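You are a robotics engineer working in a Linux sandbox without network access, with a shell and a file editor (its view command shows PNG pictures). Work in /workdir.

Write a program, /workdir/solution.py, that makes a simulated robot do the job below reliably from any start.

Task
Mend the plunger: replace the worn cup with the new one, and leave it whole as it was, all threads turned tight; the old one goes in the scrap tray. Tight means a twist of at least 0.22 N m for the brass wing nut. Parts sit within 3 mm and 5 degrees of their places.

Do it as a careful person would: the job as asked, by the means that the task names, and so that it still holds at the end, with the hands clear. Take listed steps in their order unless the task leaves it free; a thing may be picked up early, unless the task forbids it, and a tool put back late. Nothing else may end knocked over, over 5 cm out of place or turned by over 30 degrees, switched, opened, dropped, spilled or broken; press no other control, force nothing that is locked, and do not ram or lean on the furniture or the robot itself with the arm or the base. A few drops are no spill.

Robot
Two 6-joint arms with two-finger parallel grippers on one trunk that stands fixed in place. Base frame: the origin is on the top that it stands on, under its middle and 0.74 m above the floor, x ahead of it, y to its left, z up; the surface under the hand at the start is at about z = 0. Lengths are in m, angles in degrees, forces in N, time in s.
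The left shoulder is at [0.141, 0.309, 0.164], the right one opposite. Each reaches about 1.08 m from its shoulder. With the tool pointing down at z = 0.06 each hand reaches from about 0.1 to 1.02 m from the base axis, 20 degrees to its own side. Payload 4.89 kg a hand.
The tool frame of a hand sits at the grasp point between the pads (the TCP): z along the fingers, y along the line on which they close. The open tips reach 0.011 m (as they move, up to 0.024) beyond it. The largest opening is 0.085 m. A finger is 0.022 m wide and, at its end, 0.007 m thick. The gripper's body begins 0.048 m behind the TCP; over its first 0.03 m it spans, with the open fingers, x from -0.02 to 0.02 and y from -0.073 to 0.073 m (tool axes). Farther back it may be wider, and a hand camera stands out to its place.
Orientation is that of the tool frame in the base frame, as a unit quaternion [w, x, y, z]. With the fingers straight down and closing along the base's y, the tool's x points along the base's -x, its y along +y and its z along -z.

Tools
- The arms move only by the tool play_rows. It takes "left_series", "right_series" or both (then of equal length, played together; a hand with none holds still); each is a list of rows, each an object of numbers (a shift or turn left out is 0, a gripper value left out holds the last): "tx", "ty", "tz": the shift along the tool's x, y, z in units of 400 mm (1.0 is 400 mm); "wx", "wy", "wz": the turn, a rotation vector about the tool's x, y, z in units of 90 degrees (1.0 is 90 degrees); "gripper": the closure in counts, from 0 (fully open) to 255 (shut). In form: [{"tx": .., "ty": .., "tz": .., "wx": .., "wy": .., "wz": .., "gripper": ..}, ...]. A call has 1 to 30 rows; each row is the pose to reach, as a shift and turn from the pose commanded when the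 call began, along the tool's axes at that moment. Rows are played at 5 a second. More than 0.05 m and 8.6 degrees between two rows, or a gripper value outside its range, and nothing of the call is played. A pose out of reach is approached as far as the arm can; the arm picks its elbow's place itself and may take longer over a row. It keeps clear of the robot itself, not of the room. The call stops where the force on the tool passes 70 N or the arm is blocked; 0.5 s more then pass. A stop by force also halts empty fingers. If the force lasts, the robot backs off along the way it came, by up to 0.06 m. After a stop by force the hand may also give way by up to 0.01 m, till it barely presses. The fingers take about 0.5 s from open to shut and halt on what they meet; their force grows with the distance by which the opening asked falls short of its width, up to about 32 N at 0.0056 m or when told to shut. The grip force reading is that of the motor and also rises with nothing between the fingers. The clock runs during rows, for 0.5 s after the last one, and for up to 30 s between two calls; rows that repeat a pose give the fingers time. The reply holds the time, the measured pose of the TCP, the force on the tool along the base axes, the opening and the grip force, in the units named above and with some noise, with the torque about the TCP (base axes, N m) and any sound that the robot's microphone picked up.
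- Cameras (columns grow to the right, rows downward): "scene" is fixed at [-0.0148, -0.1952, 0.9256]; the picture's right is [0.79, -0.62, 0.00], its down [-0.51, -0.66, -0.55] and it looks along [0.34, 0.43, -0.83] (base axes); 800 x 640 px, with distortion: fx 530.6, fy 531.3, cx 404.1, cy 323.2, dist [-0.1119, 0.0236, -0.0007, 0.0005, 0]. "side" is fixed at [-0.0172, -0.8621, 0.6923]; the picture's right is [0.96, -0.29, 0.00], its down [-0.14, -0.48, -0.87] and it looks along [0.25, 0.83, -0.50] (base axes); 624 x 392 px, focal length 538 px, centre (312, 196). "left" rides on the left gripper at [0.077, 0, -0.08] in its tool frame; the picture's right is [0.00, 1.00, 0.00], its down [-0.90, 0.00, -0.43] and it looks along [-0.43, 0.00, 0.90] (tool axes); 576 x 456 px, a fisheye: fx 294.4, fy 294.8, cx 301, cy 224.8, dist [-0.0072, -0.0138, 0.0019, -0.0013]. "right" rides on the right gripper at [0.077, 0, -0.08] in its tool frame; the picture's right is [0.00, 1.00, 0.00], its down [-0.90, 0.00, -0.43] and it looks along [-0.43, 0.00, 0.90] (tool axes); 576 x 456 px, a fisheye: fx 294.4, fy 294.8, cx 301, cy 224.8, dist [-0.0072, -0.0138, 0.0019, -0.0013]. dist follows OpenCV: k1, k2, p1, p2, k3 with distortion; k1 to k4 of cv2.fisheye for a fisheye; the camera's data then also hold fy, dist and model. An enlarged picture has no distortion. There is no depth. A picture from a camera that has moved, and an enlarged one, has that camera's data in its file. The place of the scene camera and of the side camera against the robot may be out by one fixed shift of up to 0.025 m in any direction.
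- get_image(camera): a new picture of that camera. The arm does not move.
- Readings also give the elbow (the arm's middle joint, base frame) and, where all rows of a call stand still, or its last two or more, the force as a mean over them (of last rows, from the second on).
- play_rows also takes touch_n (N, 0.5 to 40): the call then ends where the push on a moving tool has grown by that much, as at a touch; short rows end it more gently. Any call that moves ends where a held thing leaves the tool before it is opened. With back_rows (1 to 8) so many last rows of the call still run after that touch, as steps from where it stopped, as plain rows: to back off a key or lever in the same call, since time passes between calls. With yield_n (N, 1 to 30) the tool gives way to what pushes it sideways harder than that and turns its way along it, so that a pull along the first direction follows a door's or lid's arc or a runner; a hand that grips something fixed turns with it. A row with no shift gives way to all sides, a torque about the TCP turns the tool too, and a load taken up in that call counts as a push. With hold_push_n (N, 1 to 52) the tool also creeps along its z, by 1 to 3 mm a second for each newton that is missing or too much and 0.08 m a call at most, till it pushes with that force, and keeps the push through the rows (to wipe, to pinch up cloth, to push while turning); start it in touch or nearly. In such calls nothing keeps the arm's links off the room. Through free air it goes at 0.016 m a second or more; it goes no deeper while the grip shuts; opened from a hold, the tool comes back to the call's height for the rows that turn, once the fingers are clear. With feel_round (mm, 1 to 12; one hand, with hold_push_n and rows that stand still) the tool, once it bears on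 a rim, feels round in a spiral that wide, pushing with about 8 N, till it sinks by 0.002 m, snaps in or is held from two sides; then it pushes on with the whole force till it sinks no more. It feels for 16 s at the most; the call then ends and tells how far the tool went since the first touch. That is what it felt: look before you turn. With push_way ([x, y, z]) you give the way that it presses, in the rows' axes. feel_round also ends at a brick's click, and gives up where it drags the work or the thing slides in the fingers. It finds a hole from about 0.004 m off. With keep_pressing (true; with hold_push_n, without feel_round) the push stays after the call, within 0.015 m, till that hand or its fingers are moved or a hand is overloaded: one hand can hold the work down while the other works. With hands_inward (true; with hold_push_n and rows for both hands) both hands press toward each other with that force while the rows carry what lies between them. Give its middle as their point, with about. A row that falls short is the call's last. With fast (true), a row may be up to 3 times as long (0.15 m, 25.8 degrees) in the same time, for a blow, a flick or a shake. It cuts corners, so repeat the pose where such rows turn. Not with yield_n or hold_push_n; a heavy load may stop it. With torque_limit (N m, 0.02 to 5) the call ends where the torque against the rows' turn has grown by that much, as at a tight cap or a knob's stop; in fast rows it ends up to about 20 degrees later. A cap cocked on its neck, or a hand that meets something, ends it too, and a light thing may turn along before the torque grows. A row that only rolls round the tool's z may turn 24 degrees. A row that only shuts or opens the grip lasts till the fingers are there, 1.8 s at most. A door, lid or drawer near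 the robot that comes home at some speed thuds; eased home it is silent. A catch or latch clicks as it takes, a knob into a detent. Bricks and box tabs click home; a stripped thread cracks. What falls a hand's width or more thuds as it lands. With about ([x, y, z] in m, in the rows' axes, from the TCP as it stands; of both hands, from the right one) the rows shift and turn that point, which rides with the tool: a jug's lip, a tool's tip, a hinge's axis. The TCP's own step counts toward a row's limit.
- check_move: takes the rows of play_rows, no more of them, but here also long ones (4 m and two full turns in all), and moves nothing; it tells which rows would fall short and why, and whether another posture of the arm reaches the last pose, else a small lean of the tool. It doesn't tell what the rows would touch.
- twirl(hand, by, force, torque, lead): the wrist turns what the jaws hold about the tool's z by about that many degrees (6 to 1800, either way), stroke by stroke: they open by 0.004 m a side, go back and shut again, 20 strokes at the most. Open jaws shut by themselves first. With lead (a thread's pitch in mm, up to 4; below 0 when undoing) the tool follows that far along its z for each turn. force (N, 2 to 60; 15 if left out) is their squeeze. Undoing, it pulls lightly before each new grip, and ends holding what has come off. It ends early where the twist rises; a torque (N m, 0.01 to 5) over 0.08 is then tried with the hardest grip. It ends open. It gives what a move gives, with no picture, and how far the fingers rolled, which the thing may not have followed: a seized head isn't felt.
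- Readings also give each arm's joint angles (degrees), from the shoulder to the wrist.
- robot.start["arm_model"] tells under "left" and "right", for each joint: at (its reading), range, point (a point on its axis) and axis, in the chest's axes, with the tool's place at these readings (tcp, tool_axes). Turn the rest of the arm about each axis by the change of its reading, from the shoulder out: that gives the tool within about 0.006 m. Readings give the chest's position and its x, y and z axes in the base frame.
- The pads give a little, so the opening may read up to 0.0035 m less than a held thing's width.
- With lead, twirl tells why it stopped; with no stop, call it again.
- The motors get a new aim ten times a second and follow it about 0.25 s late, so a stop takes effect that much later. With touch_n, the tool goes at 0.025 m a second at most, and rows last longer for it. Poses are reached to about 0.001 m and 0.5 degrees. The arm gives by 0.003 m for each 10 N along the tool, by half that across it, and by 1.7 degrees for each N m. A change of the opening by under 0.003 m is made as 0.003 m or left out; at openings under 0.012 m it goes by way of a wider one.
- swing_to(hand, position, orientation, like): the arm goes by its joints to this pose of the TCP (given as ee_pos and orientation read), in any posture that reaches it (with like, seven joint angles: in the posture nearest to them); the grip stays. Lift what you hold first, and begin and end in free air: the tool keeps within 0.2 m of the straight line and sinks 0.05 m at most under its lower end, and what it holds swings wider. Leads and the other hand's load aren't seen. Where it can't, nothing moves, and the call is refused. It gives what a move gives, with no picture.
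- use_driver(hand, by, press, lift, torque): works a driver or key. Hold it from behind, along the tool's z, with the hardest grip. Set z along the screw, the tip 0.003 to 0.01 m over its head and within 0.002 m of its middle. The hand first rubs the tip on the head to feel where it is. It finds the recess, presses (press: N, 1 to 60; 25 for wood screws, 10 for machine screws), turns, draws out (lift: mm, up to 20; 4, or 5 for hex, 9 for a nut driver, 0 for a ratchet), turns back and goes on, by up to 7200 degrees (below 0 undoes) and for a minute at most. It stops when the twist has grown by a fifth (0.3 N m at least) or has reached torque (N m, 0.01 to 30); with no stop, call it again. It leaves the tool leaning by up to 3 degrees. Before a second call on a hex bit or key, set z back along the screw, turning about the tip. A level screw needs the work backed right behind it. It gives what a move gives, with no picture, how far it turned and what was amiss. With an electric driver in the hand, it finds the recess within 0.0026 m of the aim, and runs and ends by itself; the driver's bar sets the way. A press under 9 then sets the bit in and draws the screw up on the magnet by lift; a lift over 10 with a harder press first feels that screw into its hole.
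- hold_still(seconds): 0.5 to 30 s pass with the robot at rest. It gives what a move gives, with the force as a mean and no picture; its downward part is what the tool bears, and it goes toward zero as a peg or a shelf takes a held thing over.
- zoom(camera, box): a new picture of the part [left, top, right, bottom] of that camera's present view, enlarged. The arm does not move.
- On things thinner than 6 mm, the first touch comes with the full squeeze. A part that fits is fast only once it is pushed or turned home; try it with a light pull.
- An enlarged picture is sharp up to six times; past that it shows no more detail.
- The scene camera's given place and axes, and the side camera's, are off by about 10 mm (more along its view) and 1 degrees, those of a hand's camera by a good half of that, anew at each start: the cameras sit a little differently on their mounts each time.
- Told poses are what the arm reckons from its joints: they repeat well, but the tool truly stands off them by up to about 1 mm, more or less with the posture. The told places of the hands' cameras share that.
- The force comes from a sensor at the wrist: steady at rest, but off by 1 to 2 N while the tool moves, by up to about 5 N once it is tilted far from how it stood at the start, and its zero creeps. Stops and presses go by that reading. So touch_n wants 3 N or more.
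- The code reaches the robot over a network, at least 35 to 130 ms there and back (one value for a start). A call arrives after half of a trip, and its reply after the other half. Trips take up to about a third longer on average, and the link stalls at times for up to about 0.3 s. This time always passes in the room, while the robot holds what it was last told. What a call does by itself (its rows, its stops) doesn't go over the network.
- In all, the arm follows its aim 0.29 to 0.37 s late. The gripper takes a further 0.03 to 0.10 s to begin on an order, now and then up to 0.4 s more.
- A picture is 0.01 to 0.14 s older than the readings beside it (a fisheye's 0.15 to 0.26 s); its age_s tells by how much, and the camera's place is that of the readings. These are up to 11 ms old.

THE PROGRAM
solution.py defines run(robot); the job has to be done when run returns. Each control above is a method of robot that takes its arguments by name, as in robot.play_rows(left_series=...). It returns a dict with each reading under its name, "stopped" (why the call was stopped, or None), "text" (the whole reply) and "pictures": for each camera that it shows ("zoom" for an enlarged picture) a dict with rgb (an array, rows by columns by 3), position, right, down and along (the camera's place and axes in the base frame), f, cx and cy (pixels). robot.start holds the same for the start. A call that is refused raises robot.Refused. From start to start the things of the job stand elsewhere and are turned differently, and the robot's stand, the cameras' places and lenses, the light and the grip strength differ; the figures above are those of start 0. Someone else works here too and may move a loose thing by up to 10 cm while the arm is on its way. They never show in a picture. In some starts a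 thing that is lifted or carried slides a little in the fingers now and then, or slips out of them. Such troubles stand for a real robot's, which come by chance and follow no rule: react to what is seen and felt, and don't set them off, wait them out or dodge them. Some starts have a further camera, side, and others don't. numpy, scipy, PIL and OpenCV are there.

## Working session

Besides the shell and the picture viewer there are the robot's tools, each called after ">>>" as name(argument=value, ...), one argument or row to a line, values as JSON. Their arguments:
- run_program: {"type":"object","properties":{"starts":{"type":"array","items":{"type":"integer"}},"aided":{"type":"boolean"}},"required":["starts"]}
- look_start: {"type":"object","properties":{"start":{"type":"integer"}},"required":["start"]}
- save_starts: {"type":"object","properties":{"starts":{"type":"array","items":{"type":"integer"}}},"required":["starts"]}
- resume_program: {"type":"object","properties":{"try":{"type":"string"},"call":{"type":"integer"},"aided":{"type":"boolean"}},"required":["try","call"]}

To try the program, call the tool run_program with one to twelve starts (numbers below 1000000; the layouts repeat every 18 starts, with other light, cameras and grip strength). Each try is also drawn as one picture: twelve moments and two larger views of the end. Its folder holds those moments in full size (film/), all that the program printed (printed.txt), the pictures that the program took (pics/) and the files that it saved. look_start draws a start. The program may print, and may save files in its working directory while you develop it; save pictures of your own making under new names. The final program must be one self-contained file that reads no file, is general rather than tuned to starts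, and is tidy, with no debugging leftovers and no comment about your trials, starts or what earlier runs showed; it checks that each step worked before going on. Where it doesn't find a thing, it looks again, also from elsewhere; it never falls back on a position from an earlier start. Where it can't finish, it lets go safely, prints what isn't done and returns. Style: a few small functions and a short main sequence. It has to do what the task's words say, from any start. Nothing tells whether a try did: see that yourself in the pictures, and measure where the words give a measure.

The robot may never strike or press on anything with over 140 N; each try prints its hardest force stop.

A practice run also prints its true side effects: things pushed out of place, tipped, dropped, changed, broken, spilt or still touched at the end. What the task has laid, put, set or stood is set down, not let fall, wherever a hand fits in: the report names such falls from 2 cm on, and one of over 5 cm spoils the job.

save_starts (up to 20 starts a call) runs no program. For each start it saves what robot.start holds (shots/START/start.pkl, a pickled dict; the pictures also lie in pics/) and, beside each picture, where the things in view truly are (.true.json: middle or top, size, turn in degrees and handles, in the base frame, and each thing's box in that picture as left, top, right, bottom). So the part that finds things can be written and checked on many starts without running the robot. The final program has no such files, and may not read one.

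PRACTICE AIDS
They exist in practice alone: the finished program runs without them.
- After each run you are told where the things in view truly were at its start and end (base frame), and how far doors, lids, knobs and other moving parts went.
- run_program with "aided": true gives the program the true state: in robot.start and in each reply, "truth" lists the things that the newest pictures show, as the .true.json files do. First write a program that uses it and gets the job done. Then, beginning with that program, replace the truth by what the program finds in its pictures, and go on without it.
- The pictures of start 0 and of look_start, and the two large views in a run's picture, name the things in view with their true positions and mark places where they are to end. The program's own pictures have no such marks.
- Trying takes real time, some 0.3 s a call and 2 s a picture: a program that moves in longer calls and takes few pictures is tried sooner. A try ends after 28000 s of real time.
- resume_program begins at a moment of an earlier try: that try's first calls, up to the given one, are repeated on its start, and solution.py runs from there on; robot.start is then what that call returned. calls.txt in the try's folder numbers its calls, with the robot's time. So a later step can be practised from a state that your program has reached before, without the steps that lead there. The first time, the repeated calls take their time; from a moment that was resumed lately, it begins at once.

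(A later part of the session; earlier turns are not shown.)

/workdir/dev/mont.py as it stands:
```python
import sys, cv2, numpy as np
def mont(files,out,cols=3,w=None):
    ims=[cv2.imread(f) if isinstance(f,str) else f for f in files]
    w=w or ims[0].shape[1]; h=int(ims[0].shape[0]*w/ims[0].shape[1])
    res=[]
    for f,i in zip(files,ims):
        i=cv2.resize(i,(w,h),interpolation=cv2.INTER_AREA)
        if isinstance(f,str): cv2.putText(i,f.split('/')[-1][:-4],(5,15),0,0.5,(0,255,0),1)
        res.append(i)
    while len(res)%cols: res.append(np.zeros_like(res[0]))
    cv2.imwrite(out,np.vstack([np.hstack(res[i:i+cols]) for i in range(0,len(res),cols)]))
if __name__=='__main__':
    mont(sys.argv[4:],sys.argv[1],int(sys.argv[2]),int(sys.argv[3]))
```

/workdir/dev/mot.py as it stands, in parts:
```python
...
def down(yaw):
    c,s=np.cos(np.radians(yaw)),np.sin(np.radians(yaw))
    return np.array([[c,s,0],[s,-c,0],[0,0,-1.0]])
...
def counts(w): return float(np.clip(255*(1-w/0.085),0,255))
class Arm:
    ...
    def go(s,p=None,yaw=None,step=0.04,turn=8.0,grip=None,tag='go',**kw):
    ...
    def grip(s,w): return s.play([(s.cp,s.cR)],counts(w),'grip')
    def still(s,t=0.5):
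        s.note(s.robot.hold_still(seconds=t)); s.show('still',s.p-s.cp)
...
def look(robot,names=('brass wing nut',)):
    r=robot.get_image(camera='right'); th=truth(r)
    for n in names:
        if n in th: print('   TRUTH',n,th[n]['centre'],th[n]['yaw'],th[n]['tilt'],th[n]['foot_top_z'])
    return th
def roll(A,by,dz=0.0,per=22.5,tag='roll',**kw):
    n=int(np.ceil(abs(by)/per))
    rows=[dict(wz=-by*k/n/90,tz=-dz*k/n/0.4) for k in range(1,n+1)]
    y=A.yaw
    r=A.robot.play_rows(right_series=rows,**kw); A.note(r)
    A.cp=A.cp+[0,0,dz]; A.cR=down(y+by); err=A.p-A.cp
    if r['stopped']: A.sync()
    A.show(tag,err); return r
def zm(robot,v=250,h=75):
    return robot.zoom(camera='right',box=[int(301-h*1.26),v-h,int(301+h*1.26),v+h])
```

View /tmp/m.png

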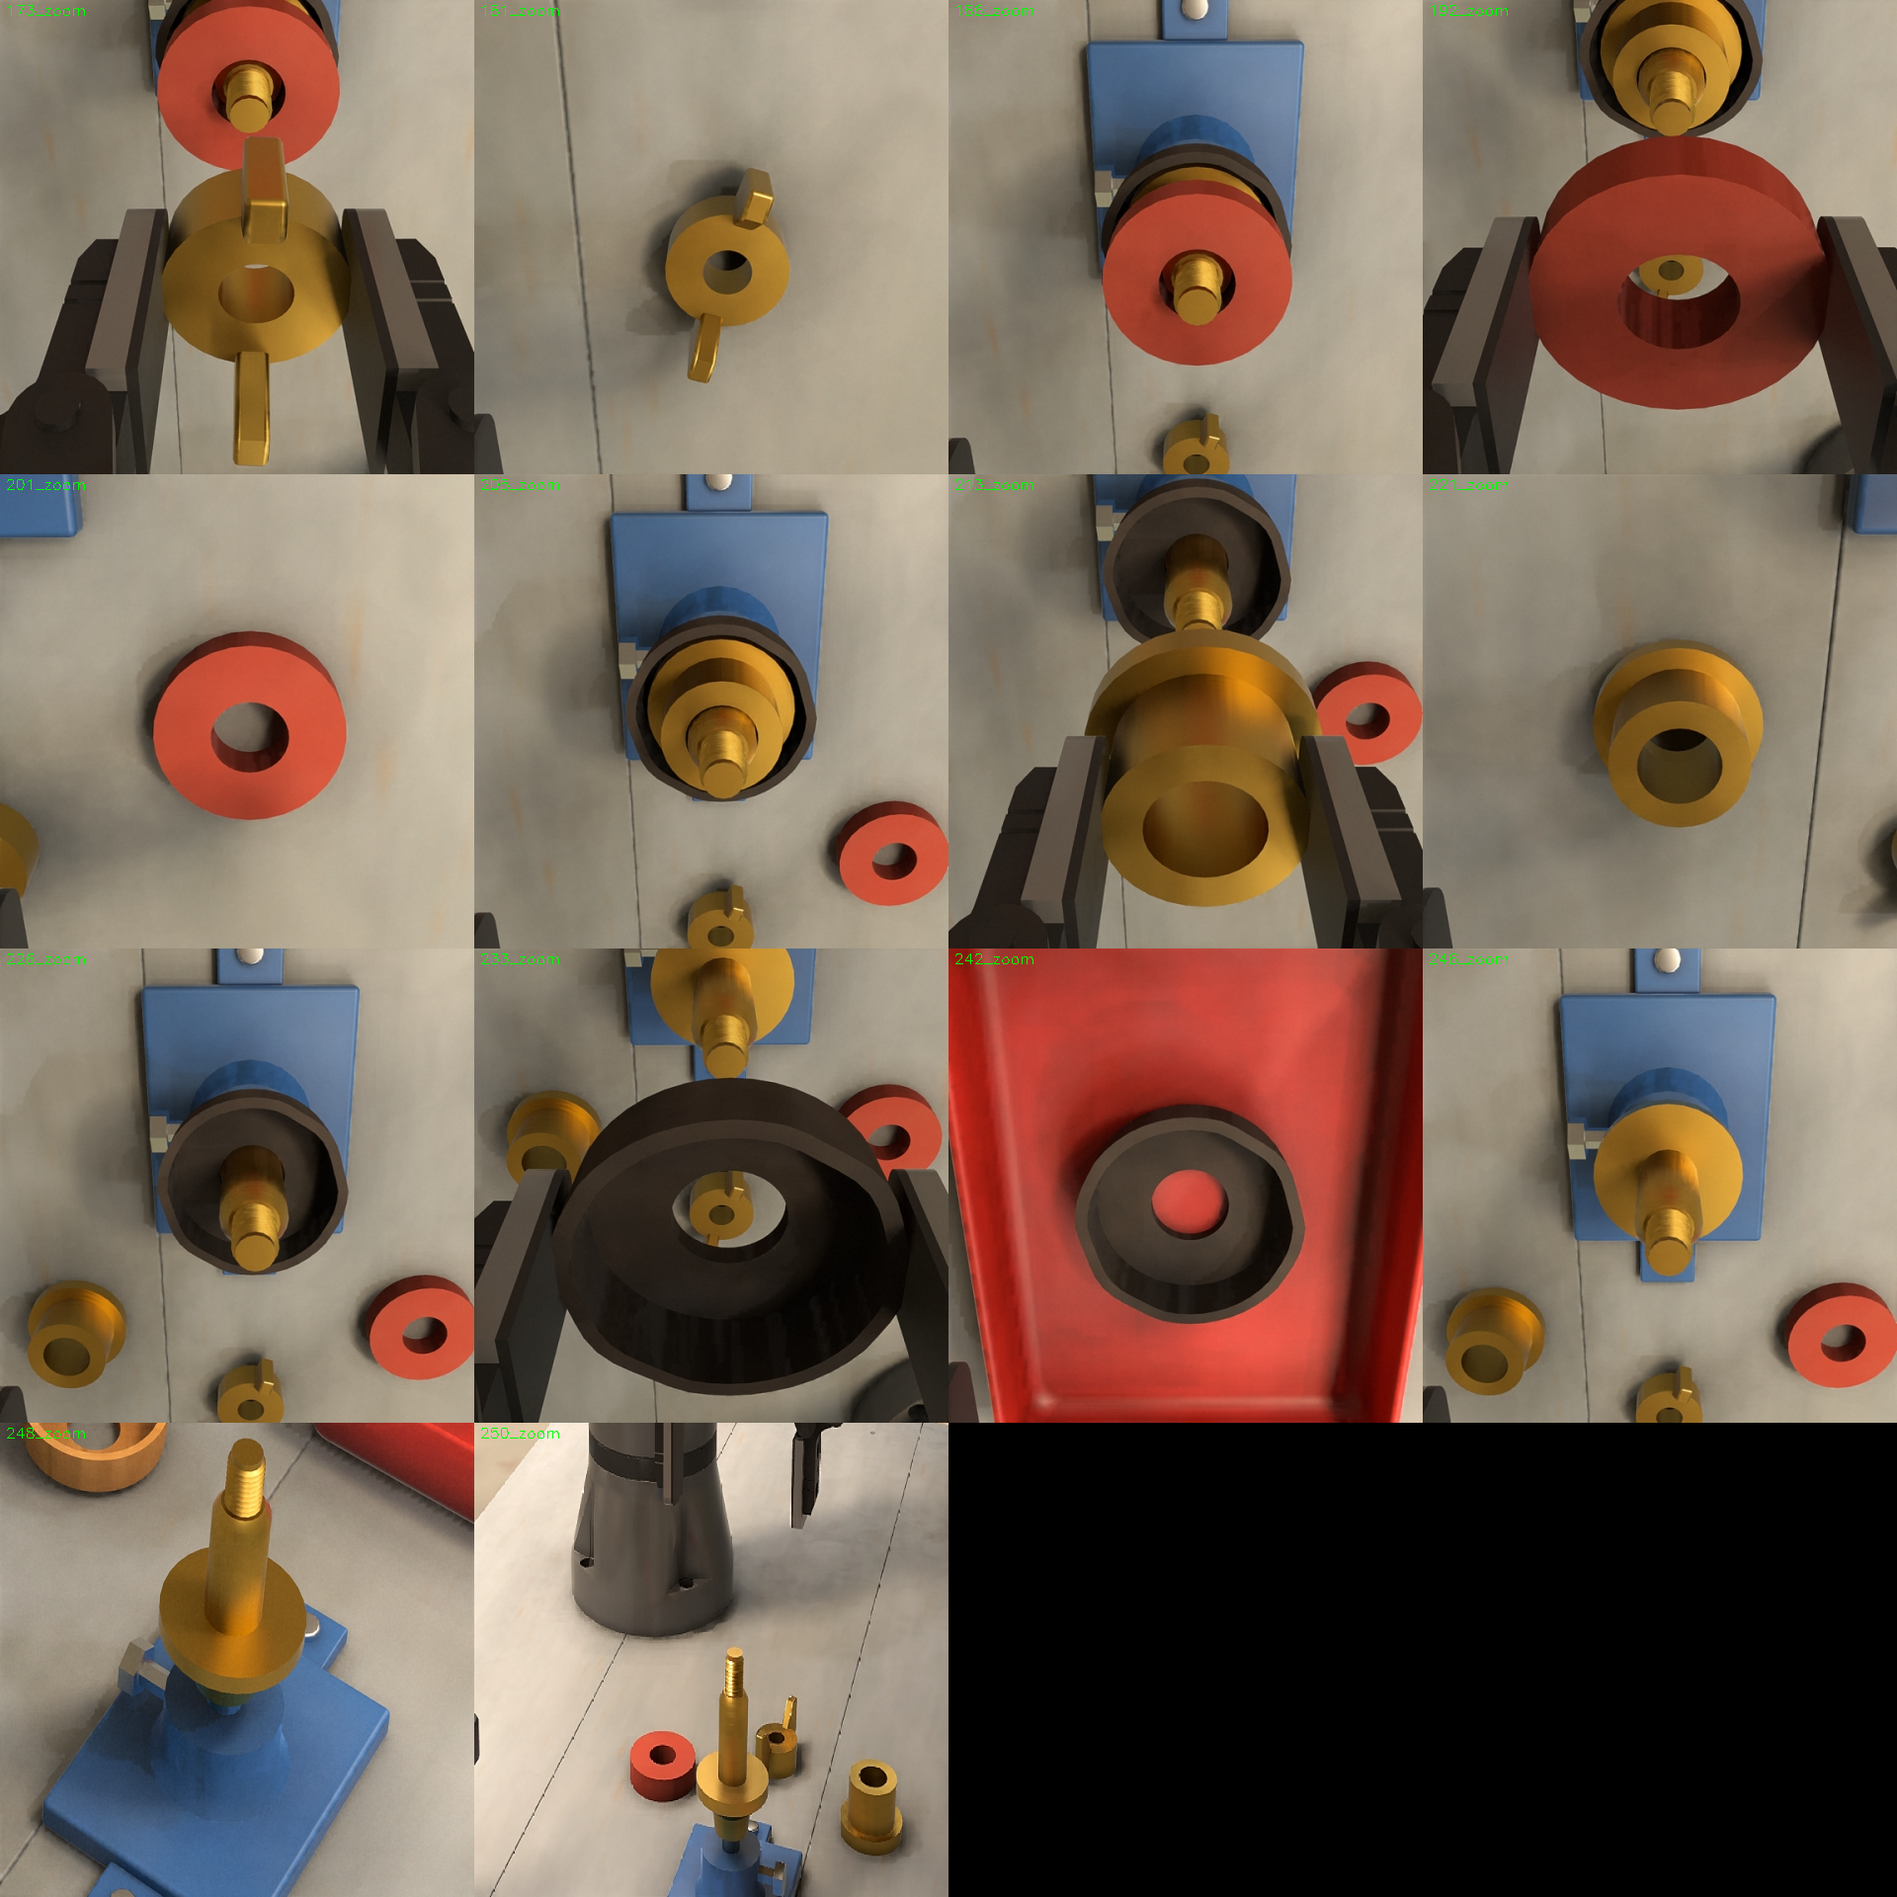

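```bash
cd /workdir; grep -A14 "^\[187.9\]" runs/005_start8/printed.txt | cut -c1-420; grep -E "roll" runs/005_start8/printed.txt | head -4; python3 -c "
import cv2,json
for n in ('173','181','248','250'):
    print(cv2.imread(f'runs/005_start8/pics/{n}_zoom.png').shape, json.load(open(f'runs/005_start8/pics/{n}_zoom.json')))
"
```

```text
[187.9] right pull p=[0.2201 0.1    0.1495] err=[ 0.1  0.  -0.4] yaw=269.9 z=[-0.0028  0.    ] F=[ 0.6  0.1 -1.1] T=[-0.01  0.1  -0.02] w=0.0319 gf=44.2 j1,7=[ 58.6 -31.3] stop=None
   TRUTH brass wing nut [0.22, 0.1, 0.137] 88.0 0 [0.124, 0.15]
[189.9] right go p=[0.22   0.0999 0.2002] err=[ 0.  -0.1  0.2] yaw=269.9 z=[-0.0028  0.    ] F=[ 0.5  0.7 -1.8] T=[-0.09  0.09 -0.02] w=0.0319 gf=43.3 j1,7=[ 58.6 -31.3] stop=None
   TRUTH brass wing nut [0.22, 0.1, 0.188] 88.0 0 [0.175, 0.201]
[191.6] right go p=[0.2198 0.2406 0.1996] err=[-0.2  0.6 -0.4] yaw=269.9 z=[-0.0028  0.    ] F=[ 0.6 -0.2 -1.8] T=[ 0.05  0.08 -0.01] w=0.0319 gf=43.3 j1,7=[ 65. -25.] stop=None
[193.1] right go p=[0.22   0.2401 0.0654] err=[ 0.   0.1 26.4] yaw=269.9 z=[-0.0042 -0.0014] F=[0.6 0.4 0.4] T=[-0.03  0.1   0.  ] w=0.0 gf=31.6 j1,7=[ 65. -25.] stop=stopped in row 5 (right hand): the held thing left the tool; the commanded pose is now the measured one
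     ['heard: thud', 'stopped in row 5 (right hand): the held thing left the tool; the commanded pose is now the measured one']
[195.6] right touch p=[0.2198 0.2407 0.0378] err=[-0.2  0.7 20.8] yaw=269.9 z=[-0.0028  0.    ] F=[ 0.4 -0.7  1. ] T=[0.12 0.06 0.  ] w=0.0 gf=32.1 j1,7=[ 65.  -24.9] stop=stopped in row 10 (right hand): the force on the tool changed by as much as was asked; the commanded pose now lies on the row's line, as far along as the tool got
     ["stopped in row 10 (right hand): the force on the tool changed by as much as was asked; the commanded pose now lies on the row's line, as far along as the tool got"]
[196.7] right still p=[0.2198 0.2407 0.0378] err=[0. 0. 0.] yaw=269.9 z=[-0.0028  0.    ] F=[0.6 0.2 0.6] T=[-0.01  0.07  0.  ] w=0.0 gf=31.1 j1,7=[ 65.  -24.9] stop=None
[198.0] right grip p=[0.2197 0.2406 0.0376] err=[-0.1 -0.1 -0.2] yaw=269.9 z=[-0.0028  0.    ] F=[ 1.3  0.1 -0.1] T=[ 0.01  0.2  -0.01] w=0.0756 gf=0.0 j1,7=[ 65.  -24.9] stop=None
[199.1] right go p=[0.2194 0.2396 0.1001] err=[-0.6 -0.4  0.1] yaw=269.8 z=[ 0.0042 -0.0014] F=[0.6 0.1 0.1] T=[-0.01  0.09 -0.03] w=0.0756 gf=0.0 j1,7=[ 65.1 -24.8] stop=None
   TRUTH brass wing nut [0.219, 0.241, 0.013] 73.0 0 [0.0, 0.026]
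[200.6] right go p=[0.2193 0.2395 0.2004] err=[-0.7 -0.5  0.4] yaw=269.8 z=[ 0.0042 -0.0014] F=[-0.2 -0.2 -0.1] T=[ 0.03 -0.01 -0.01] w=0.0756 gf=0.1 j1,7=[ 65.2 -24.8] stop=None
[202.1] right go p=[0.2194 0.0996 0.1996] err=[-0.6 -0.4 -0.4] yaw=269.8 z=[ 0.0057 -0.    ] F=[ 0.8  0.5 -0.2] T=[-0.06  0.14 -0.02] w=0.0756 gf=0.1 j1,7=[ 58.8 -31.1] stop=None
[134.1] right roll p=[0.2198 0.1    0.1437] err=[-0.2  0.  -0.3] yaw=270.2 z=[0.0014 0.0014] F=[ 0.3 -0.4  0.4] T=[ 0.04  0.06 -0.05] w=0.0319 gf=43.8 j1,7=[ 58.7 -31.4] stop=None
[138.3] right roll p=[0.2203 0.1004 0.1431] err=[ 0.3  0.4 -0.3] yaw=89.8 z=[ 0.0028 -0.    ] F=[ 0.6 -0.3  0. ] T=[0.05 0.11 0.  ] w=0.07 gf=0.1 j1,7=[ 58.7 148.7] stop=None
[142.7] right roll p=[0.2201 0.1    0.1444] err=[0.1 0.  0.1] yaw=269.7 z=[-0.0042  0.0014] F=[ 1.6 -0.4  0.5] T=[-0.01  0.12 -0.04] w=0.0319 gf=42.8 j1,7=[ 58.5 -31.2] stop=None
[147.6] right roll p=[0.2199 0.1004 0.1441] err=[-0.1  0.4  0. ] yaw=90.1 z=[ 0.0014 -0.0042] F=[ 0.7 -0.1 -0.4] T=[ 0.02  0.11 -0.01] w=0.07 gf=0.0 j1,7=[ 58.7 148.6] stop=None
(576, 576, 3) {'position': [0.2197, 0.0221, 0.2799], 'right': [-1.0, 0.0016, 0.0038], 'down': [0.003, 0.9031, 0.4295], 'along': [-0.0028, 0.4295, -0.9031], 'f': 802.6, 'cx': 289.4, 'cy': 117.7, 'age_s': 0.188}
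(576, 576, 3) {'position': [0.2187, 0.1623, 0.1804], 'right': [-1.0, 0.0016, -0.0043], 'down': [-0.0004, 0.9038, 0.4278], 'along': [0.0045, 0.4278, -0.9038], 'f': 838.9, 'cx': 289.3, 'cy': 319.0, 'age_s': 0.194}
(640, 800, 3) {'position': [-0.015, 0.6347, 0.6881], 'right': [-0.802, -0.5974, 0.0], 'down': [-0.3567, 0.4788, -0.8022], 'along': [0.4792, -0.6433, -0.597], 'f': 4417.8, 'cx': -314.4, 'cy': -415.9, 'age_s': 0.09}
(392, 624, 3) {'position': [0.4243, -0.6752, 0.4862], 'right': [0.9463, 0.3232, 0.0], 'down': [0.1243, -0.364, -0.9231], 'along': [-0.2983, 0.8735, -0.3846], 'f': 1741.5, 'cx': 201.5, 'cy': 103.3, 'age_s': 0.081}
```

```bash
cd /workdir; tail -2 runs/005_start8/calls.txt
cat dev/mot.py > solution.py; cat >> solution.py <<'EOF'
def settle(A,p):
    for k in range(2):
        e=np.array(p)-A.p
        if np.abs(e).max()<0.00025: break
        A.go(A.cp+e,tag='settle')
def run(robot):
    A=Arm(robot,'right'); P=np.array([0.22,0.1])
    A.cR=down(270)
    for name,xy,yaw,zg,zs in (('new cup',[0.328,0.009],270,0.0215,0.066),('brass follower',[0.3,0.2],270,0.0385,0.070),('red valve ring',[0.14,0.2],270,0.022,0.098),('brass wing nut',[0.219,0.241],253,0.0265,0.11)):
        A.go([*xy,0.18],yaw,grip=0); A.go([*xy,0.10]); look(robot,[name]); zm(robot,215)
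        A.go([*xy,zg]); A.grip(0); look(robot,[name]); zm(robot,280)
        A.go([*xy,zg+0.135]); A.go([*P,zg+0.132],270); settle(A,[*P,zg+0.132]); look(robot,[name]); zm(robot,280)
        A.go(A.cp+[0,0,zs-0.132-0.005],step=0.005,touch_n=5,tag='touch'); A.still()
        print('bottom at',A.p[2]-zg)
        if name=='brass wing nut': break
        A.grip(0.075 if 'foll' not in name else 0.05); A.go([*P,0.19]); look(robot,[name]); zm(robot,215)
    A.go(A.cp-[0,0,0.0015],tag='press')
    for s in range(14):
        if s<2 or s>9:
            for k in range(4):
                r=roll(A,-45,-0.00022,per=5 if s>10 else 15,torque_limit=0.15)
                if r['stopped']: break
        else: r=roll(A,-180,-0.00088,torque_limit=0.15)
        if s in (0,1,5) or r['stopped']: look(robot)
        if r['stopped']: break
        z=A.p[2]
        A.go([*A.cp[:2],z],grip=counts(0.07)); roll(A,180); A.grip(0)
    A.still()
    for k in range(25):
        roll(A,-1,tag='tight'); A.still()
        if A.T[2]>0.32: break
    look(robot); zm(robot,280)
EOF
```

```text
215 259.8 s get_image
216 259.9 s zoom
```

>>> resume_program(
  try="005_start8",
  call=216,
  aided=true,
)

```text
start 8: the program ran to its end; ended at 468 s after 174 calls; force stops 1, the hardest at 70 N; side effects: pl nut is still touched; picture: runs/006_start8/film.png
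truly, at the start (base frame, m): new cup middle [0.328, 0.009, 0.009], turned 15.0 degrees; brass follower middle [0.22, 0.1, 0.084], turned -90.0 degrees; red valve ring middle [0.22, 0.1, 0.104], turned -90.0 degrees; brass wing nut middle [0.22, 0.1, 0.123], turned -90.0 degrees; worn cup middle [0.22, 0.1, 0.075], turned -90.0 degrees; scrap top [0.21, -0.115, 0.004], turned -90.0 degrees; leaflet middle [0.547, 0.14, 0.133], turned -91.0 degrees
truly, at the end (base frame, m): new cup middle [0.35, 0.024, 0.009], turned 18.0 degrees; brass follower middle [0.21, -0.117, 0.022], turned -83.0 degrees; red valve ring middle [0.22, 0.1, 0.072], turned -90.0 degrees; brass wing nut middle [0.22, 0.1, 0.123], turned 30.0 degrees; worn cup middle [0.211, -0.115, 0.013], turned -86.0 degrees; scrap top [0.21, -0.115, 0.004], turned -90.0 degrees; scrap tray middle [0.21, -0.115, 0.015], turned -90.0 degrees; leaflet middle [0.547, 0.14, 0.133], turned -91.0 degrees
t still p=[0.2193 0.0999 0.1413] err=[-0.3  0.  -0.2] yaw=191.5 z=[0.0036 0.0044] F=[ 0.9  0.  -0.5] T=[0.01 0.13 0.24] w=0.0297 gf=43.0 j1,7=[58.7 47.2] stop=None
     ['stops so far: 1, the hardest at 70 N']
[459.1] right tight p=[0.2193 0.0999 0.1413] err=[-0.3  0.  -0.2] yaw=190.6 z=[0.0036 0.0043] F=[ 1.  -0.6 -0.3] T=[0.1  0.13 0.29] w=0.0297 gf=42.9 j1,7=[58.7 48.2] stop=None
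     ['stops so far: 1, the hardest at 70 N']
[460.1] right still p=[0.2193 0.0999 0.1413] err=[-0.3  0.  -0.2] yaw=190.6 z=[0.0036 0.0043] F=[ 1.4 -0.3 -0.4] T=[0.06 0.19 0.28] w=0.0297 gf=43.4 j1,7=[58.7 48.2] stop=None
     ['stops so far: 1, the hardest at 70 N']
[461.0] right tight p=[0.2193 0.0999 0.1413] err=[-0.3  0.  -0.2] yaw=189.5 z=[0.0037 0.0043] F=[1.  0.4 0. ] T=[-0.04  0.15  0.29] w=0.0297 gf=43.4 j1,7=[58.7 49.3] stop=None
     ['stops so far: 1, the hardest at 70 N']
[462.1] right still p=[0.2193 0.0999 0.1413] err=[-0.3  0.  -0.2] yaw=189.4 z=[0.0037 0.0043] F=[ 1.1  0.2 -0.1] T=[-0.02  0.16  0.27] w=0.0297 gf=42.8 j1,7=[58.7 49.3] stop=None
     ['stops so far: 1, the hardest at 70 N']
[463.0] right tight p=[0.2193 0.0999 0.1413] err=[-0.3  0.  -0.2] yaw=188.4 z=[0.0037 0.0043] F=[0.2 0.2 0.2] T=[-0.03  0.04  0.29] w=0.0297 gf=43.0 j1,7=[58.7 50.3] stop=None
     ['stops so far: 1, the hardest at 70 N']
[464.1] right still p=[0.2193 0.0999 0.1413] err=[-0.3  0.  -0.2] yaw=188.4 z=[0.0037 0.0043] F=[0.1 0.5 0.2] T=[-0.06  0.04  0.28] w=0.0297 gf=43.2 j1,7=[58.7 50.3] stop=None
     ['stops so far: 1, the hardest at 70 N']
[465.0] right tight p=[0.2192 0.1    0.1413] err=[-0.4  0.1 -0.2] yaw=187.3 z=[0.0037 0.0042] F=[ 0.6 -0.3  0.3] T=[0.04 0.1  0.28] w=0.0297 gf=43.4 j1,7=[58.7 51.3] stop=None
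     ['stops so far: 1, the hardest at 70 N']
[466.1] right still p=[0.2192 0.1    0.1413] err=[-0.4  0.1 -0.2] yaw=187.3 z=[0.0037 0.0042] F=[0.2 0.2 0.4] T=[-0.01  0.05  0.27] w=0.0297 gf=43.4 j1,7=[58.7 51.3] stop=None
     ['stops so far: 1, the hardest at 70 N']
[467.0] right tight p=[0.2192 0.1    0.1413] err=[-0.4  0.1 -0.2] yaw=186.7 z=[0.0038 0.0042] F=[0.  0.  0.3] T=[-0.01  0.01  0.46] w=0.0297 gf=43.5 j1,7=[58.7 52. ] stop=None
     ['stops so far: 1, the hardest at 70 N']
[468.0] right still p=[0.2192 0.1    0.1413] err=[-0.4  0.1 -0.2] yaw=186.7 z=[0.0038 0.0042] F=[-0.4  0.3 -0.1] T=[-0.03 -0.05  0.46] w=0.0297 gf=43.4 j1,7=[58.7 52.1] stop=None
     ['stops so far: 1, the hardest at 70 N']
   TRUTH brass wing nut [0.22, 0.1, 0.123] 30.0 0 [0.11, 0.136]
```

```bash
cd /workdir; grep -v "stops so far: 1, the hardest at 70 N'\]$" runs/006_start8/printed.txt | sed -E 's/ right / /; s/ j1,7=[^]]*\]//; s/ stop=None//; s/ +/ /g; s/stop=.*/STOP/; s/ z=\[[^]]*\]//' | cut -c1-230 | sed -n 1,62p
```

```text
[258.1] go p=[0.3285 0.0089 0.1821] err=[ 0.5 -0.1 2.1] yaw=269.8 F=[-0.2 0.8 -0.2] T=[-0.12 -0.01 -0.01] w=0.0848 gf=0.1
[259.5] go p=[0.3287 0.0094 0.1012] err=[0.7 0.4 1.2] yaw=269.8 F=[ 0.3 0.2 -0.1] T=[-0.02 0.04 0. ] w=0.0848 gf=0.0
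 TRUTH new cup [0.328, 0.009, 0.009] 15.0 0 [0.0, 0.017]
[260.8] go p=[0.3303 0.0088 0.0264] err=[ 2.3 -0.2 4.9] yaw=269.7 F=[ 1.8 -1.7 7.1] T=[ 0.04 -0.31 -0.08] w=0.086 gf=3.7
[262.0] grip p=[0.3292 0.0108 0.041 ] err=[ 1.2 1.8 19.5] yaw=270.2 F=[ 0.9 -1.3 2.3] T=[-0.06 0.02 -0.01] w=0.0 gf=33.9 STOP
 ['stops so far: 1, the hardest at 70 N', 'stopped in row 1 (right hand): the force on the tool passed its limit at 70 N (the readings are from after the stop); the commanded pose is now the measured one']
 TRUTH new cup [0.35, 0.023, 0.009] 18.0 0 [0.0, 0.017]
[263.3] go p=[0.3274 0.0094 0.1179] err=[ -0.6 0.4 -38.6] yaw=270.1 F=[ 0.2 0. -0.9] T=[ 0.01 0.04 -0.02] w=0.0 gf=35.2 STOP
 ['stops so far: 1, the hardest at 70 N', 'stopped in row 3 (right hand): the held thing left the tool; the commanded pose is now the measured one']
[264.9] go p=[0.22 0.1003 0.1538] err=[0. 0.3 0.3] yaw=270.1 F=[ 0.8 0.1 -0.6] T=[ 0.01 0.13 -0.01] w=0.0 gf=34.6
[265.9] settle p=[0.2202 0.1002 0.1537] err=[0.2 0.5 0.5] yaw=270.1 F=[ 0.9 0.3 -0.4] T=[-0.03 0.15 0. ] w=0.0 gf=35.5
 TRUTH new cup [0.35, 0.024, 0.009] 18.0 0 [0.0, 0.017]
[267.2] touch p=[0.2197 0.0996 0.1469] err=[-0.3 -0.1 64.7] yaw=270.1 F=[ 0.9 -0.1 1.5] T=[0.05 0.12 0.01] w=0.0 gf=35.4 STOP
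 ['stops so far: 1, the hardest at 70 N', "stopped in row 4 (right hand): the force on the tool changed by as much as was asked; the commanded pose now lies on the row's line, as far along as the tool got"]
[268.3] still p=[0.2197 0.0996 0.147 ] err=[0. 0. 0.1] yaw=270.1 F=[0.8 0. 0.5] T=[0.03 0.12 0. ] w=0.0 gf=35.6
bottom at 0.1255
[269.8] grip p=[0.2196 0.0996 0.1469] err=[-0.1 0. 0. ] yaw=270.1 F=[ 1. -0.2 0.6] T=[0.04 0.16 0. ] w=0.0756 gf=0.1
[271.0] go p=[0.22 0.0998 0.1902] err=[ 0. -0.2 0.2] yaw=270.2 F=[ 0.3 -0.1 -0.8] T=[ 0.03 0.06 -0.03] w=0.0756 gf=0.1
 TRUTH new cup [0.35, 0.024, 0.009] 18.0 0 [0.0, 0.017]
[272.6] go p=[0.2998 0.1996 0.18 ] err=[-0.2 -0.4 0. ] yaw=270.2 F=[-0.1 0.4 0.1] T=[-0.05 -0.02 -0.01] w=0.0851 gf=0.0
[273.9] go p=[0.3 0.2 0.1009] err=[0. 0. 0.9] yaw=270.1 F=[ 0.3 0.3 -0.4] T=[-0.03 0.07 0. ] w=0.0851 gf=0.2
 TRUTH brass follower [0.21, -0.117, 0.022] -83.0 0 [0.008, 0.036]
[275.1] go p=[0.3001 0.2 0.039 ] err=[0.1 0. 0.5] yaw=270.1 F=[ 0.7 -0.1 -0.2] T=[ 0.03 0.1 -0.01] w=0.0851 gf=0.1
[276.5] grip p=[0.3001 0.2 0.0388] err=[0.1 0. 0.3] yaw=270.1 F=[ 0.6 -0.3 -0.5] T=[0.06 0.1 0. ] w=0.0 gf=31.2
 TRUTH brass follower [0.21, -0.117, 0.022] -83.0 0 [0.008, 0.036]
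[278.1] go p=[0.3001 0.1999 0.174 ] err=[ 0.1 -0.1 0.5] yaw=270.1 F=[ 0.6 -0.9 -0.4] T=[ 0.13 0.1 -0.01] w=0.0 gf=31.8
[279.7] go p=[0.22 0.0997 0.1706] err=[ 0. -0.3 0.1] yaw=270.1 F=[ 0.9 1.1 -0.9] T=[-0.14 0.15 -0.01] w=0.0 gf=31.1
[280.6] settle p=[0.2198 0.1001 0.1705] err=[-0.2 -0.2 0.1] yaw=270.1 F=[ 0.6 1. -0.6] T=[-0.13 0.11 0. ] w=0.0 gf=31.9
 TRUTH brass follower [0.21, -0.117, 0.022] -83.0 0 [0.008, 0.036]
[282.8] touch p=[0.2199 0.0999 0.1468] err=[-0.1 -0.4 43.4] yaw=270.1 F=[ 0.5 -0.2 0.6] T=[0.05 0.09 0. ] w=0.0 gf=31.8 STOP
 ['stops so far: 1, the hardest at 70 N', "stopped in row 8 (right hand): the force on the tool changed by as much as was asked; the commanded pose now lies on the row's line, as far along as the tool got"]
[283.9] still p=[0.2199 0.0999 0.1469] err=[0. 0. 0.1] yaw=270.1 F=[ 0.4 -0.1 -0.1] T=[0.03 0.08 0. ] w=0.0 gf=31.4
bottom at 0.1084
[285.2] grip p=[0.22 0.0999 0.1471] err=[0.1 0. 0.3] yaw=270.1 F=[-0.4 0.1 0.3] T=[-0.01 -0.05 0. ] w=0.0501 gf=0.1
[286.3] go p=[0.2202 0.1001 0.19 ] err=[0.2 0.1 0. ] yaw=270.1 F=[ 0.3 0. -0.7] T=[ 0. 0.05 -0.02] w=0.0501 gf=0.1
 TRUTH brass follower [0.21, -0.117, 0.022] -83.0 0 [0.008, 0.036]
[288.0] go p=[0.1396 0.2009 0.18 ] err=[-0.4 0.9 0. ] yaw=270.1 F=[ 1. 0. -0.8] T=[ 0.03 0.14 -0.01] w=0.0851 gf=0.0
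[289.1] go p=[0.1408 0.2007 0.0999] err=[ 0.8 0.7 -0.1] yaw=270.1 F=[1.1 0.7 0.5] T=[-0.09 0.17 0.01] w=0.0851 gf=0.1
 TRUTH red valve ring [0.14, 0.2, 0.006] -90.0 0 [0.0, 0.012]
[290.4] go p=[0.1402 0.2005 0.0221] err=[0.2 0.5 0.1] yaw=270.1 F=[0. 0.2 0.2] T=[-0.01 0.01 0. ] w=0.0851 gf=0.1
[292.6] grip p=[0.1405 0.2003 0.0231] err=[0.5 0.3 1.1] yaw=269.6 F=[ 0.9 -1. 3.4] T=[0.02 0.22 0.01] w=0.0431 gf=39.9
 TRUTH red valve ring [0.14, 0.2, 0.006] -91.0 0 [0.0, 0.012]
[294.3] go p=[0.1402 0.2001 0.1568] err=[ 0.2 0.1 -0.2] yaw=269.6 F=[ 0.6 0.1 -1. ] T=[-0.01 0.09 -0.03] w=0.0431 gf=40.2
[295.8] go p=[0.2202 0.1005 0.1538] err=[ 0.2 0.5 -0.2] yaw=269.6 F=[ 0.5 -0.2 -0.3] T=[0.02 0.09 0. ] w=0.0431 gf=40.2
[296.8] settle p=[0.22 0.1006 0.1537] err=[ 0.2 1.1 -0.5] yaw=269.6 F=[ 0.4 0. -0.2] T=[ 0. 0.08 -0.01] w=0.0431 gf=40.8
[297.7] settle p=[0.2197 0.0993 0.1542] err=[-0.1 0.4 -0.3] yaw=269.6 F=[ 0.6 0.4 -0.3] T=[-0.05 0.11 -0.01] w=0.0431 gf=40.4
 TRUTH red valve ring [0.22, 0.099, 0.137] -91.0 0 [0.131, 0.144]
[300.2] touch p=[0.2202 0.0999 0.1163] err=[0.4 1. 0.8] yaw=269.7 F=[-0.5 2.4 1.5] T=[0.08 0.09 0. ] w=0.0501 gf=43.7
[301.2] still p=[0.2202 0.0999 0.116 ] err=[0.4 1. 0.5] yaw=269.6 F=[-0.6 2.7 0.9] T=[0.08 0.06 0. ] w=0.0501 gf=44.0
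bottom at 0.094
[302.4] grip p=[0.2193 0.0992 0.1158] err=[-0.5 0.3 0.3] yaw=269.7 F=[ 1.1 -0.3 -0.5] T=[0.05 0.18 0. ] w=0.0756 gf=0.0
[303.5] go p=[0.2202 0.0997 0.1897] err=[ 0.2 -0.3 -0.3] yaw=269.6 F=[ 0.6 -0.6 -1.1] T=[ 0.08 0.1 -0.03] w=0.0756 gf=0.1
 TRUTH red valve ring [0.22, 0.1, 0.072] -90.0 0 [0.066, 0.078]
[305.2] go p=[0.2191 0.2418 0.1796] err=[ 0.1 0.8 -0.4] yaw=253.2 F=[ 1.4 -0.5 -0.2] T=[ 0.1 0.21 -0.02] w=0.0851 gf=0.0
[306.3] go p=[0.2199 0.2414 0.1006] err=[0.9 0.4 0.6] yaw=253.2 F=[ 0.1 0.2 -0.3] T=[-0.01 0.03 0. ] w=0.0851 gf=0.1
 TRUTH brass wing nut [0.22, 0.24, 0.013] 88.0 0 [0.0, 0.026]
[307.6] go p=[0.2197 0.2416 0.027 ] err=[0.7 0.6 0.5] yaw=253.2 F=[1. 0. 0.2] T=[0.01 0.14 0.01] w=0.0851 gf=0.1
[308.9] grip p=[0.2195 0.2415 0.0269] err=[0.5 0.5 0.4] yaw=252.6 F=[1.4 0.4 0.9] T=[-0.05 0.13 0.01] w=0.0297 gf=43.6
 TRUTH brass wing nut [0.219, 0.24, 0.013] 95.0 0 [0.0, 0.026]
[310.5] go p=[0.2191 0.2407 0.1613] err=[ 0.1 -0.3 -0.2] yaw=252.6 F=[ 0.7 0.3 -1.4] T=[-0.03 0.11 -0.01] w=0.0297 gf=44.2
[312.1] go p=[0.2202 0.1008 0.1584] err=[ 0.2 0.8 -0.1] yaw=269.9 F=[ 1.2 0.6 -1.5] T=[-0.07 0.19 -0.02] w=0.0297 gf=44.1
[313.0] settle p=[0.22 0.1004 0.1584] err=[ 0.2 1.2 -0.2] yaw=269.8 F=[ 0.7 0. -1.6] T=[ 0.01 0.12 -0.02] w=0.0297 gf=43.2
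```

View /workdir/runs/006_start8/film.png

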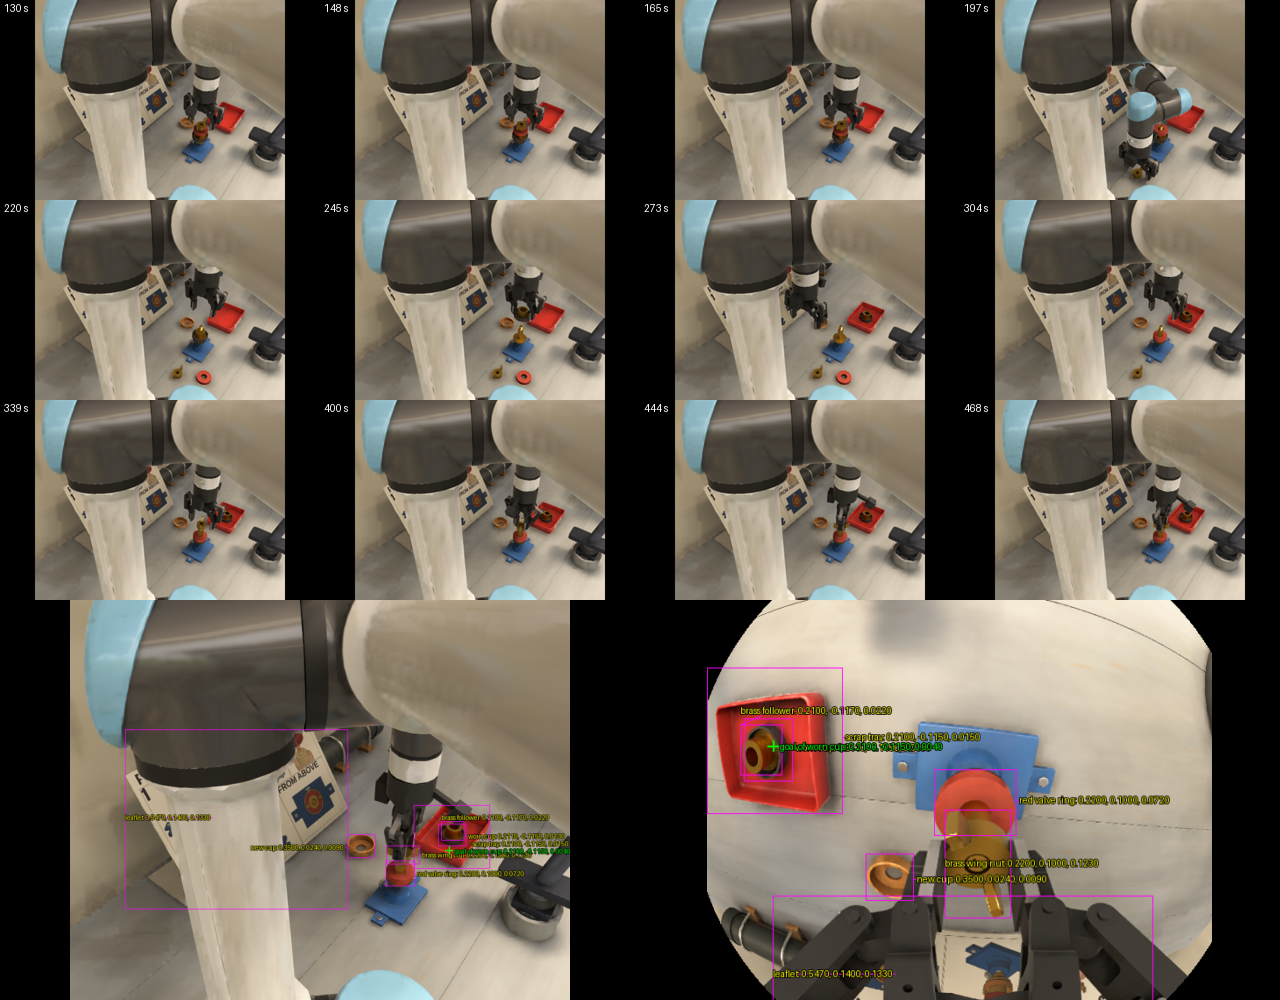

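```bash
cd /workdir; grep -v "stops so far: 1, the hardest at 70 N'\]$" runs/006_start8/printed.txt | sed -E 's/ right / /; s/ j1,7=[^]]*\]//; s/ stop=None//; s/ +/ /g; s/stop=.*/STOP/; s/ z=\[[^]]*\]//; s/ gf=[0-9.]*//; s/err=\[[^]]*\]//' | cut -c1-200 | sed -n '63,$p' | grep -vE " go | still " | awk 'NR<20 || NR>34' | head -75; cd runs/006_start8/pics;  python3 /workdir/dev/mont.py /tmp/m.png 4 400 $(ls *zoom.png | tail -12)
```

```text
[314.0] settle p=[0.2196 0.0988 0.1591]  yaw=269.8 F=[-0.1 -0.3 -0.8] T=[ 0.06 0.01 -0.01] w=0.0297
 TRUTH brass wing nut [0.22, 0.097, 0.145] 112.0 0 [0.132, 0.158]
[315.5] touch p=[0.2199 0.0988 0.1501]  yaw=269.8 F=[0.7 0.6 0.8] T=[-0.04 0.09 0. ] w=0.0297 STOP
 ['stops so far: 1, the hardest at 70 N', "stopped in row 5 (right hand): the force on the tool changed by as much as was asked; the commanded pose now lies on the row's line, as far along as the tool
bottom at 0.12360000000000002
[317.5] press p=[0.2203 0.0992 0.1501]  yaw=269.8 F=[ 0.8 -0.4 2.5] T=[0.07 0.13 0. ] w=0.0297
[318.9] roll p=[0.2202 0.0996 0.1498]  yaw=224.9 F=[-0.1 -0.3 3. ] T=[0.08 0.07 0.01] w=0.0297
[320.2] roll p=[0.2208 0.1 0.1476]  yaw=179.7 F=[ 3.8 2.4 -0.4] T=[0. 0.17 0.04] w=0.0297
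[321.5] roll p=[0.2205 0.0995 0.1474]  yaw=135.0 F=[ 3. 3. -2.3] T=[-0.05 0.13 0.02] w=0.0297
[322.9] roll p=[0.2199 0.0992 0.1473]  yaw=90.0 F=[ 0.1 0.7 -3.5] T=[-0.03 0.14 0.03] w=0.0297
 TRUTH brass wing nut [0.22, 0.1, 0.133] -67.0 0 [0.12, 0.146]
[327.1] roll p=[0.2199 0.0993 0.1473]  yaw=269.8 F=[ 0.3 0.2 -0.1] T=[-0.01 0.06 0. ] w=0.07
[329.1] grip p=[0.22 0.0994 0.1477]  yaw=269.8 F=[ 0.8 -0.4 0.5] T=[0.06 0.12 0. ] w=0.0297
[330.5] roll p=[0.2195 0.0995 0.1475]  yaw=224.9 F=[-0.2 0. -0.6] T=[0.07 0.1 0.04] w=0.0297
[331.9] roll p=[0.2195 0.0999 0.1472]  yaw=179.7 F=[-1.8 3.7 -0.2] T=[-0.08 0.1 0.03] w=0.0297
[333.3] roll p=[0.2197 0.1003 0.1469]  yaw=135.0 F=[-1. 3.6 -0.2] T=[0. 0.17 0.03] w=0.0297
[334.6] roll p=[0.22 0.1006 0.1469]  yaw=89.8 F=[1.2 6.2 0. ] T=[-0.09 0.1 0.03] w=0.0297
 TRUTH brass wing nut [0.22, 0.1, 0.132] 112.0 0 [0.119, 0.145]
[338.8] roll p=[0.2199 0.099 0.1467]  yaw=269.8 F=[ 0. -0.1 -0.5] T=[ 0.03 0.01 -0.01] w=0.0703
[378.3] roll p=[0.2199 0.0992 0.1438]  yaw=269.7 F=[ 0.6 0.1 -0.1] T=[-0.01 0.09 0. ] w=0.0703
[380.4] grip p=[0.2202 0.0992 0.1442]  yaw=269.8 F=[ 0.8 0.1 -0.3] T=[ 0. 0.12 -0.01] w=0.0297
[382.7] roll p=[0.2199 0.101 0.1432]  yaw=89.9 F=[ 1.3 6.3 -0.2] T=[-0.09 0.15 0.04] w=0.0297
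[386.7] roll p=[0.2199 0.0996 0.1432]  yaw=270.1 F=[0.6 0.9 0.3] T=[-0.14 0.1 -0.01] w=0.07
[388.1] grip p=[0.2202 0.0996 0.1437]  yaw=270.1 F=[0.6 0.4 0.5] T=[-0.09 0.1 -0.02] w=0.0297
[390.4] roll p=[0.22 0.1005 0.1429]  yaw=89.9 F=[0.7 5.7 1.5] T=[-0.02 0.04 0.02] w=0.0297
[395.0] roll p=[0.2198 0.0994 0.1427]  yaw=269.8 F=[ 0.8 0.9 -0.5] T=[-0.11 0.12 -0.01] w=0.0697
[397.0] grip p=[0.2201 0.0994 0.1431]  yaw=269.8 F=[-0.2 0.4 -0.4] T=[-0.04 -0.01 -0.02] w=0.0297
[399.6] roll p=[0.2201 0.1009 0.1423]  yaw=89.9 F=[ 0.9 5.5 -0.5] T=[0.04 0.11 0.03] w=0.0297
[403.6] roll p=[0.2199 0.0996 0.1423]  yaw=270.0 F=[ 0.9 0. -0.1] T=[0.01 0.14 0. ] w=0.07
[404.9] grip p=[0.2202 0.0996 0.1426]  yaw=269.8 F=[ 2.1 -0.1 0.8] T=[-0.02 0.06 -0.01] w=0.0297
[406.2] roll p=[0.2197 0.0997 0.1424]  yaw=225.1 F=[-0.3 1.3 -0.3] T=[-0.08 0.06 0.04] w=0.0297
[407.6] roll p=[0.2193 0.0999 0.1421]  yaw=179.7 F=[-1.9 4.7 0.1] T=[-0.11 0.05 0.03] w=0.0297
[408.9] roll p=[0.2195 0.1004 0.1418]  yaw=134.9 F=[-0.5 3.5 -0.2] T=[0.02 0.24 0.03] w=0.0297
[410.3] roll p=[0.22 0.1006 0.1416]  yaw=89.8 F=[ 1.4 5.8 -0.9] T=[0.01 0.09 0.02] w=0.0297
[414.4] roll p=[0.2199 0.0993 0.1416]  yaw=269.8 F=[0.9 0.5 0.1] T=[-0.06 0.14 0. ] w=0.0697
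[416.4] grip p=[0.2201 0.0994 0.142 ]  yaw=269.9 F=[1.2 0.1 0.1] T=[ 0. 0.16 -0.01] w=0.0297
[418.9] roll p=[0.2197 0.0996 0.1418]  yaw=224.9 F=[ 0.1 0.7 -0.1] T=[-0.08 0.05 0.04] w=0.0297
[421.5] roll p=[0.2194 0.1002 0.1418]  yaw=179.9 F=[-1.6 3.5 -0.5] T=[-0.02 0.08 0.02] w=0.0297
[424.0] roll p=[0.2195 0.1006 0.1415]  yaw=135.0 F=[-1.7 3.4 -0.3] T=[-0.04 0.03 0.03] w=0.0297
[426.6] roll p=[0.2198 0.1007 0.1413]  yaw=90.0 F=[1.3 5.1 0.4] T=[0.04 0.1 0.03] w=0.0297
[430.7] roll p=[0.22 0.0995 0.1416]  yaw=270.0 F=[0.6 0.5 0.2] T=[-0.06 0.1 -0.01] w=0.07
[432.7] grip p=[0.2202 0.0996 0.1418]  yaw=270.0 F=[ 0.7 0.3 -0.1] T=[-0.03 0.13 -0.02] w=0.0297
[435.3] roll p=[0.2197 0.0997 0.1416]  yaw=224.9 F=[0. 0.6 0.1] T=[-0.02 0.06 0.04] w=0.0297
[437.1] roll p=[0.2196 0.0999 0.1415]  yaw=200.0 F=[-0.1 1.4 0.4] T=[-0.11 0.09 -0.22] w=0.0297 STOP
 ['stops so far: 1, the hardest at 70 N', 'stopped in row 7 (right hand): the torque grew by the amount asked; the commanded pose is now the measured one']
 TRUTH brass wing nut [0.22, 0.1, 0.123] 43.0 0 [0.11, 0.136]
[439.2] tight p=[0.2196 0.0999 0.1415]  yaw=200.5 F=[0.4 0. 0. ] T=[0. 0.09 0.21] w=0.0297
[441.2] tight p=[0.2194 0.0998 0.1414]  yaw=199.3 F=[ 0.5 -0.4 -0.5] T=[0.05 0.07 0.21] w=0.0297
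[443.2] tight p=[0.2194 0.0998 0.1414]  yaw=198.4 F=[ 0.7 0.2 -0.2] T=[-0.01 0.11 0.23] w=0.0297
[445.1] tight p=[0.2194 0.0998 0.1414]  yaw=197.4 F=[ 0.3 -0.1 0.2] T=[0.02 0.05 0.25] w=0.0297
[447.1] tight p=[0.2194 0.0999 0.1414]  yaw=196.3 F=[0.8 0.6 0. ] T=[-0.07 0.13 0.25] w=0.0297
[449.1] tight p=[0.2194 0.0999 0.1413]  yaw=195.7 F=[ 0.7 0.1 -0.4] T=[0. 0.06 0.25] w=0.0297
[451.1] tight p=[0.2193 0.0999 0.1413]  yaw=194.6 F=[ 0.9 -0.4 -0.4] T=[0.05 0.14 0.26] w=0.0297
[453.1] tight p=[0.2193 0.0999 0.1413]  yaw=193.6 F=[ 0.6 0.2 -0.6] T=[0. 0.08 0.28] w=0.0297
[455.1] tight p=[0.2193 0.0999 0.1413]  yaw=192.6 F=[ 0.6 0.4 -0.3] T=[-0.04 0.07 0.29] w=0.0297
[457.1] tight p=[0.2193 0.0999 0.1413]  yaw=191.5 F=[ 0.9 -0.1 0.3] T=[0.02 0.13 0.28] w=0.0297
[459.1] tight p=[0.2193 0.0999 0.1413]  yaw=190.6 F=[ 1. -0.6 -0.3] T=[0.1 0.13 0.29] w=0.0297
[461.0] tight p=[0.2193 0.0999 0.1413]  yaw=189.5 F=[1. 0.4 0. ] T=[-0.04 0.15 0.29] w=0.0297
[463.0] tight p=[0.2193 0.0999 0.1413]  yaw=188.4 F=[0.2 0.2 0.2] T=[-0.03 0.04 0.29] w=0.0297
[465.0] tight p=[0.2192 0.1 0.1413]  yaw=187.3 F=[ 0.6 -0.3 0.3] T=[0.04 0.1 0.28] w=0.0297
[467.0] tight p=[0.2192 0.1 0.1413]  yaw=186.7 F=[0. 0. 0.3] T=[-0.01 0.01 0.46] w=0.0297
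 TRUTH brass wing nut [0.22, 0.1, 0.123] 30.0 0 [0.11, 0.136]
```

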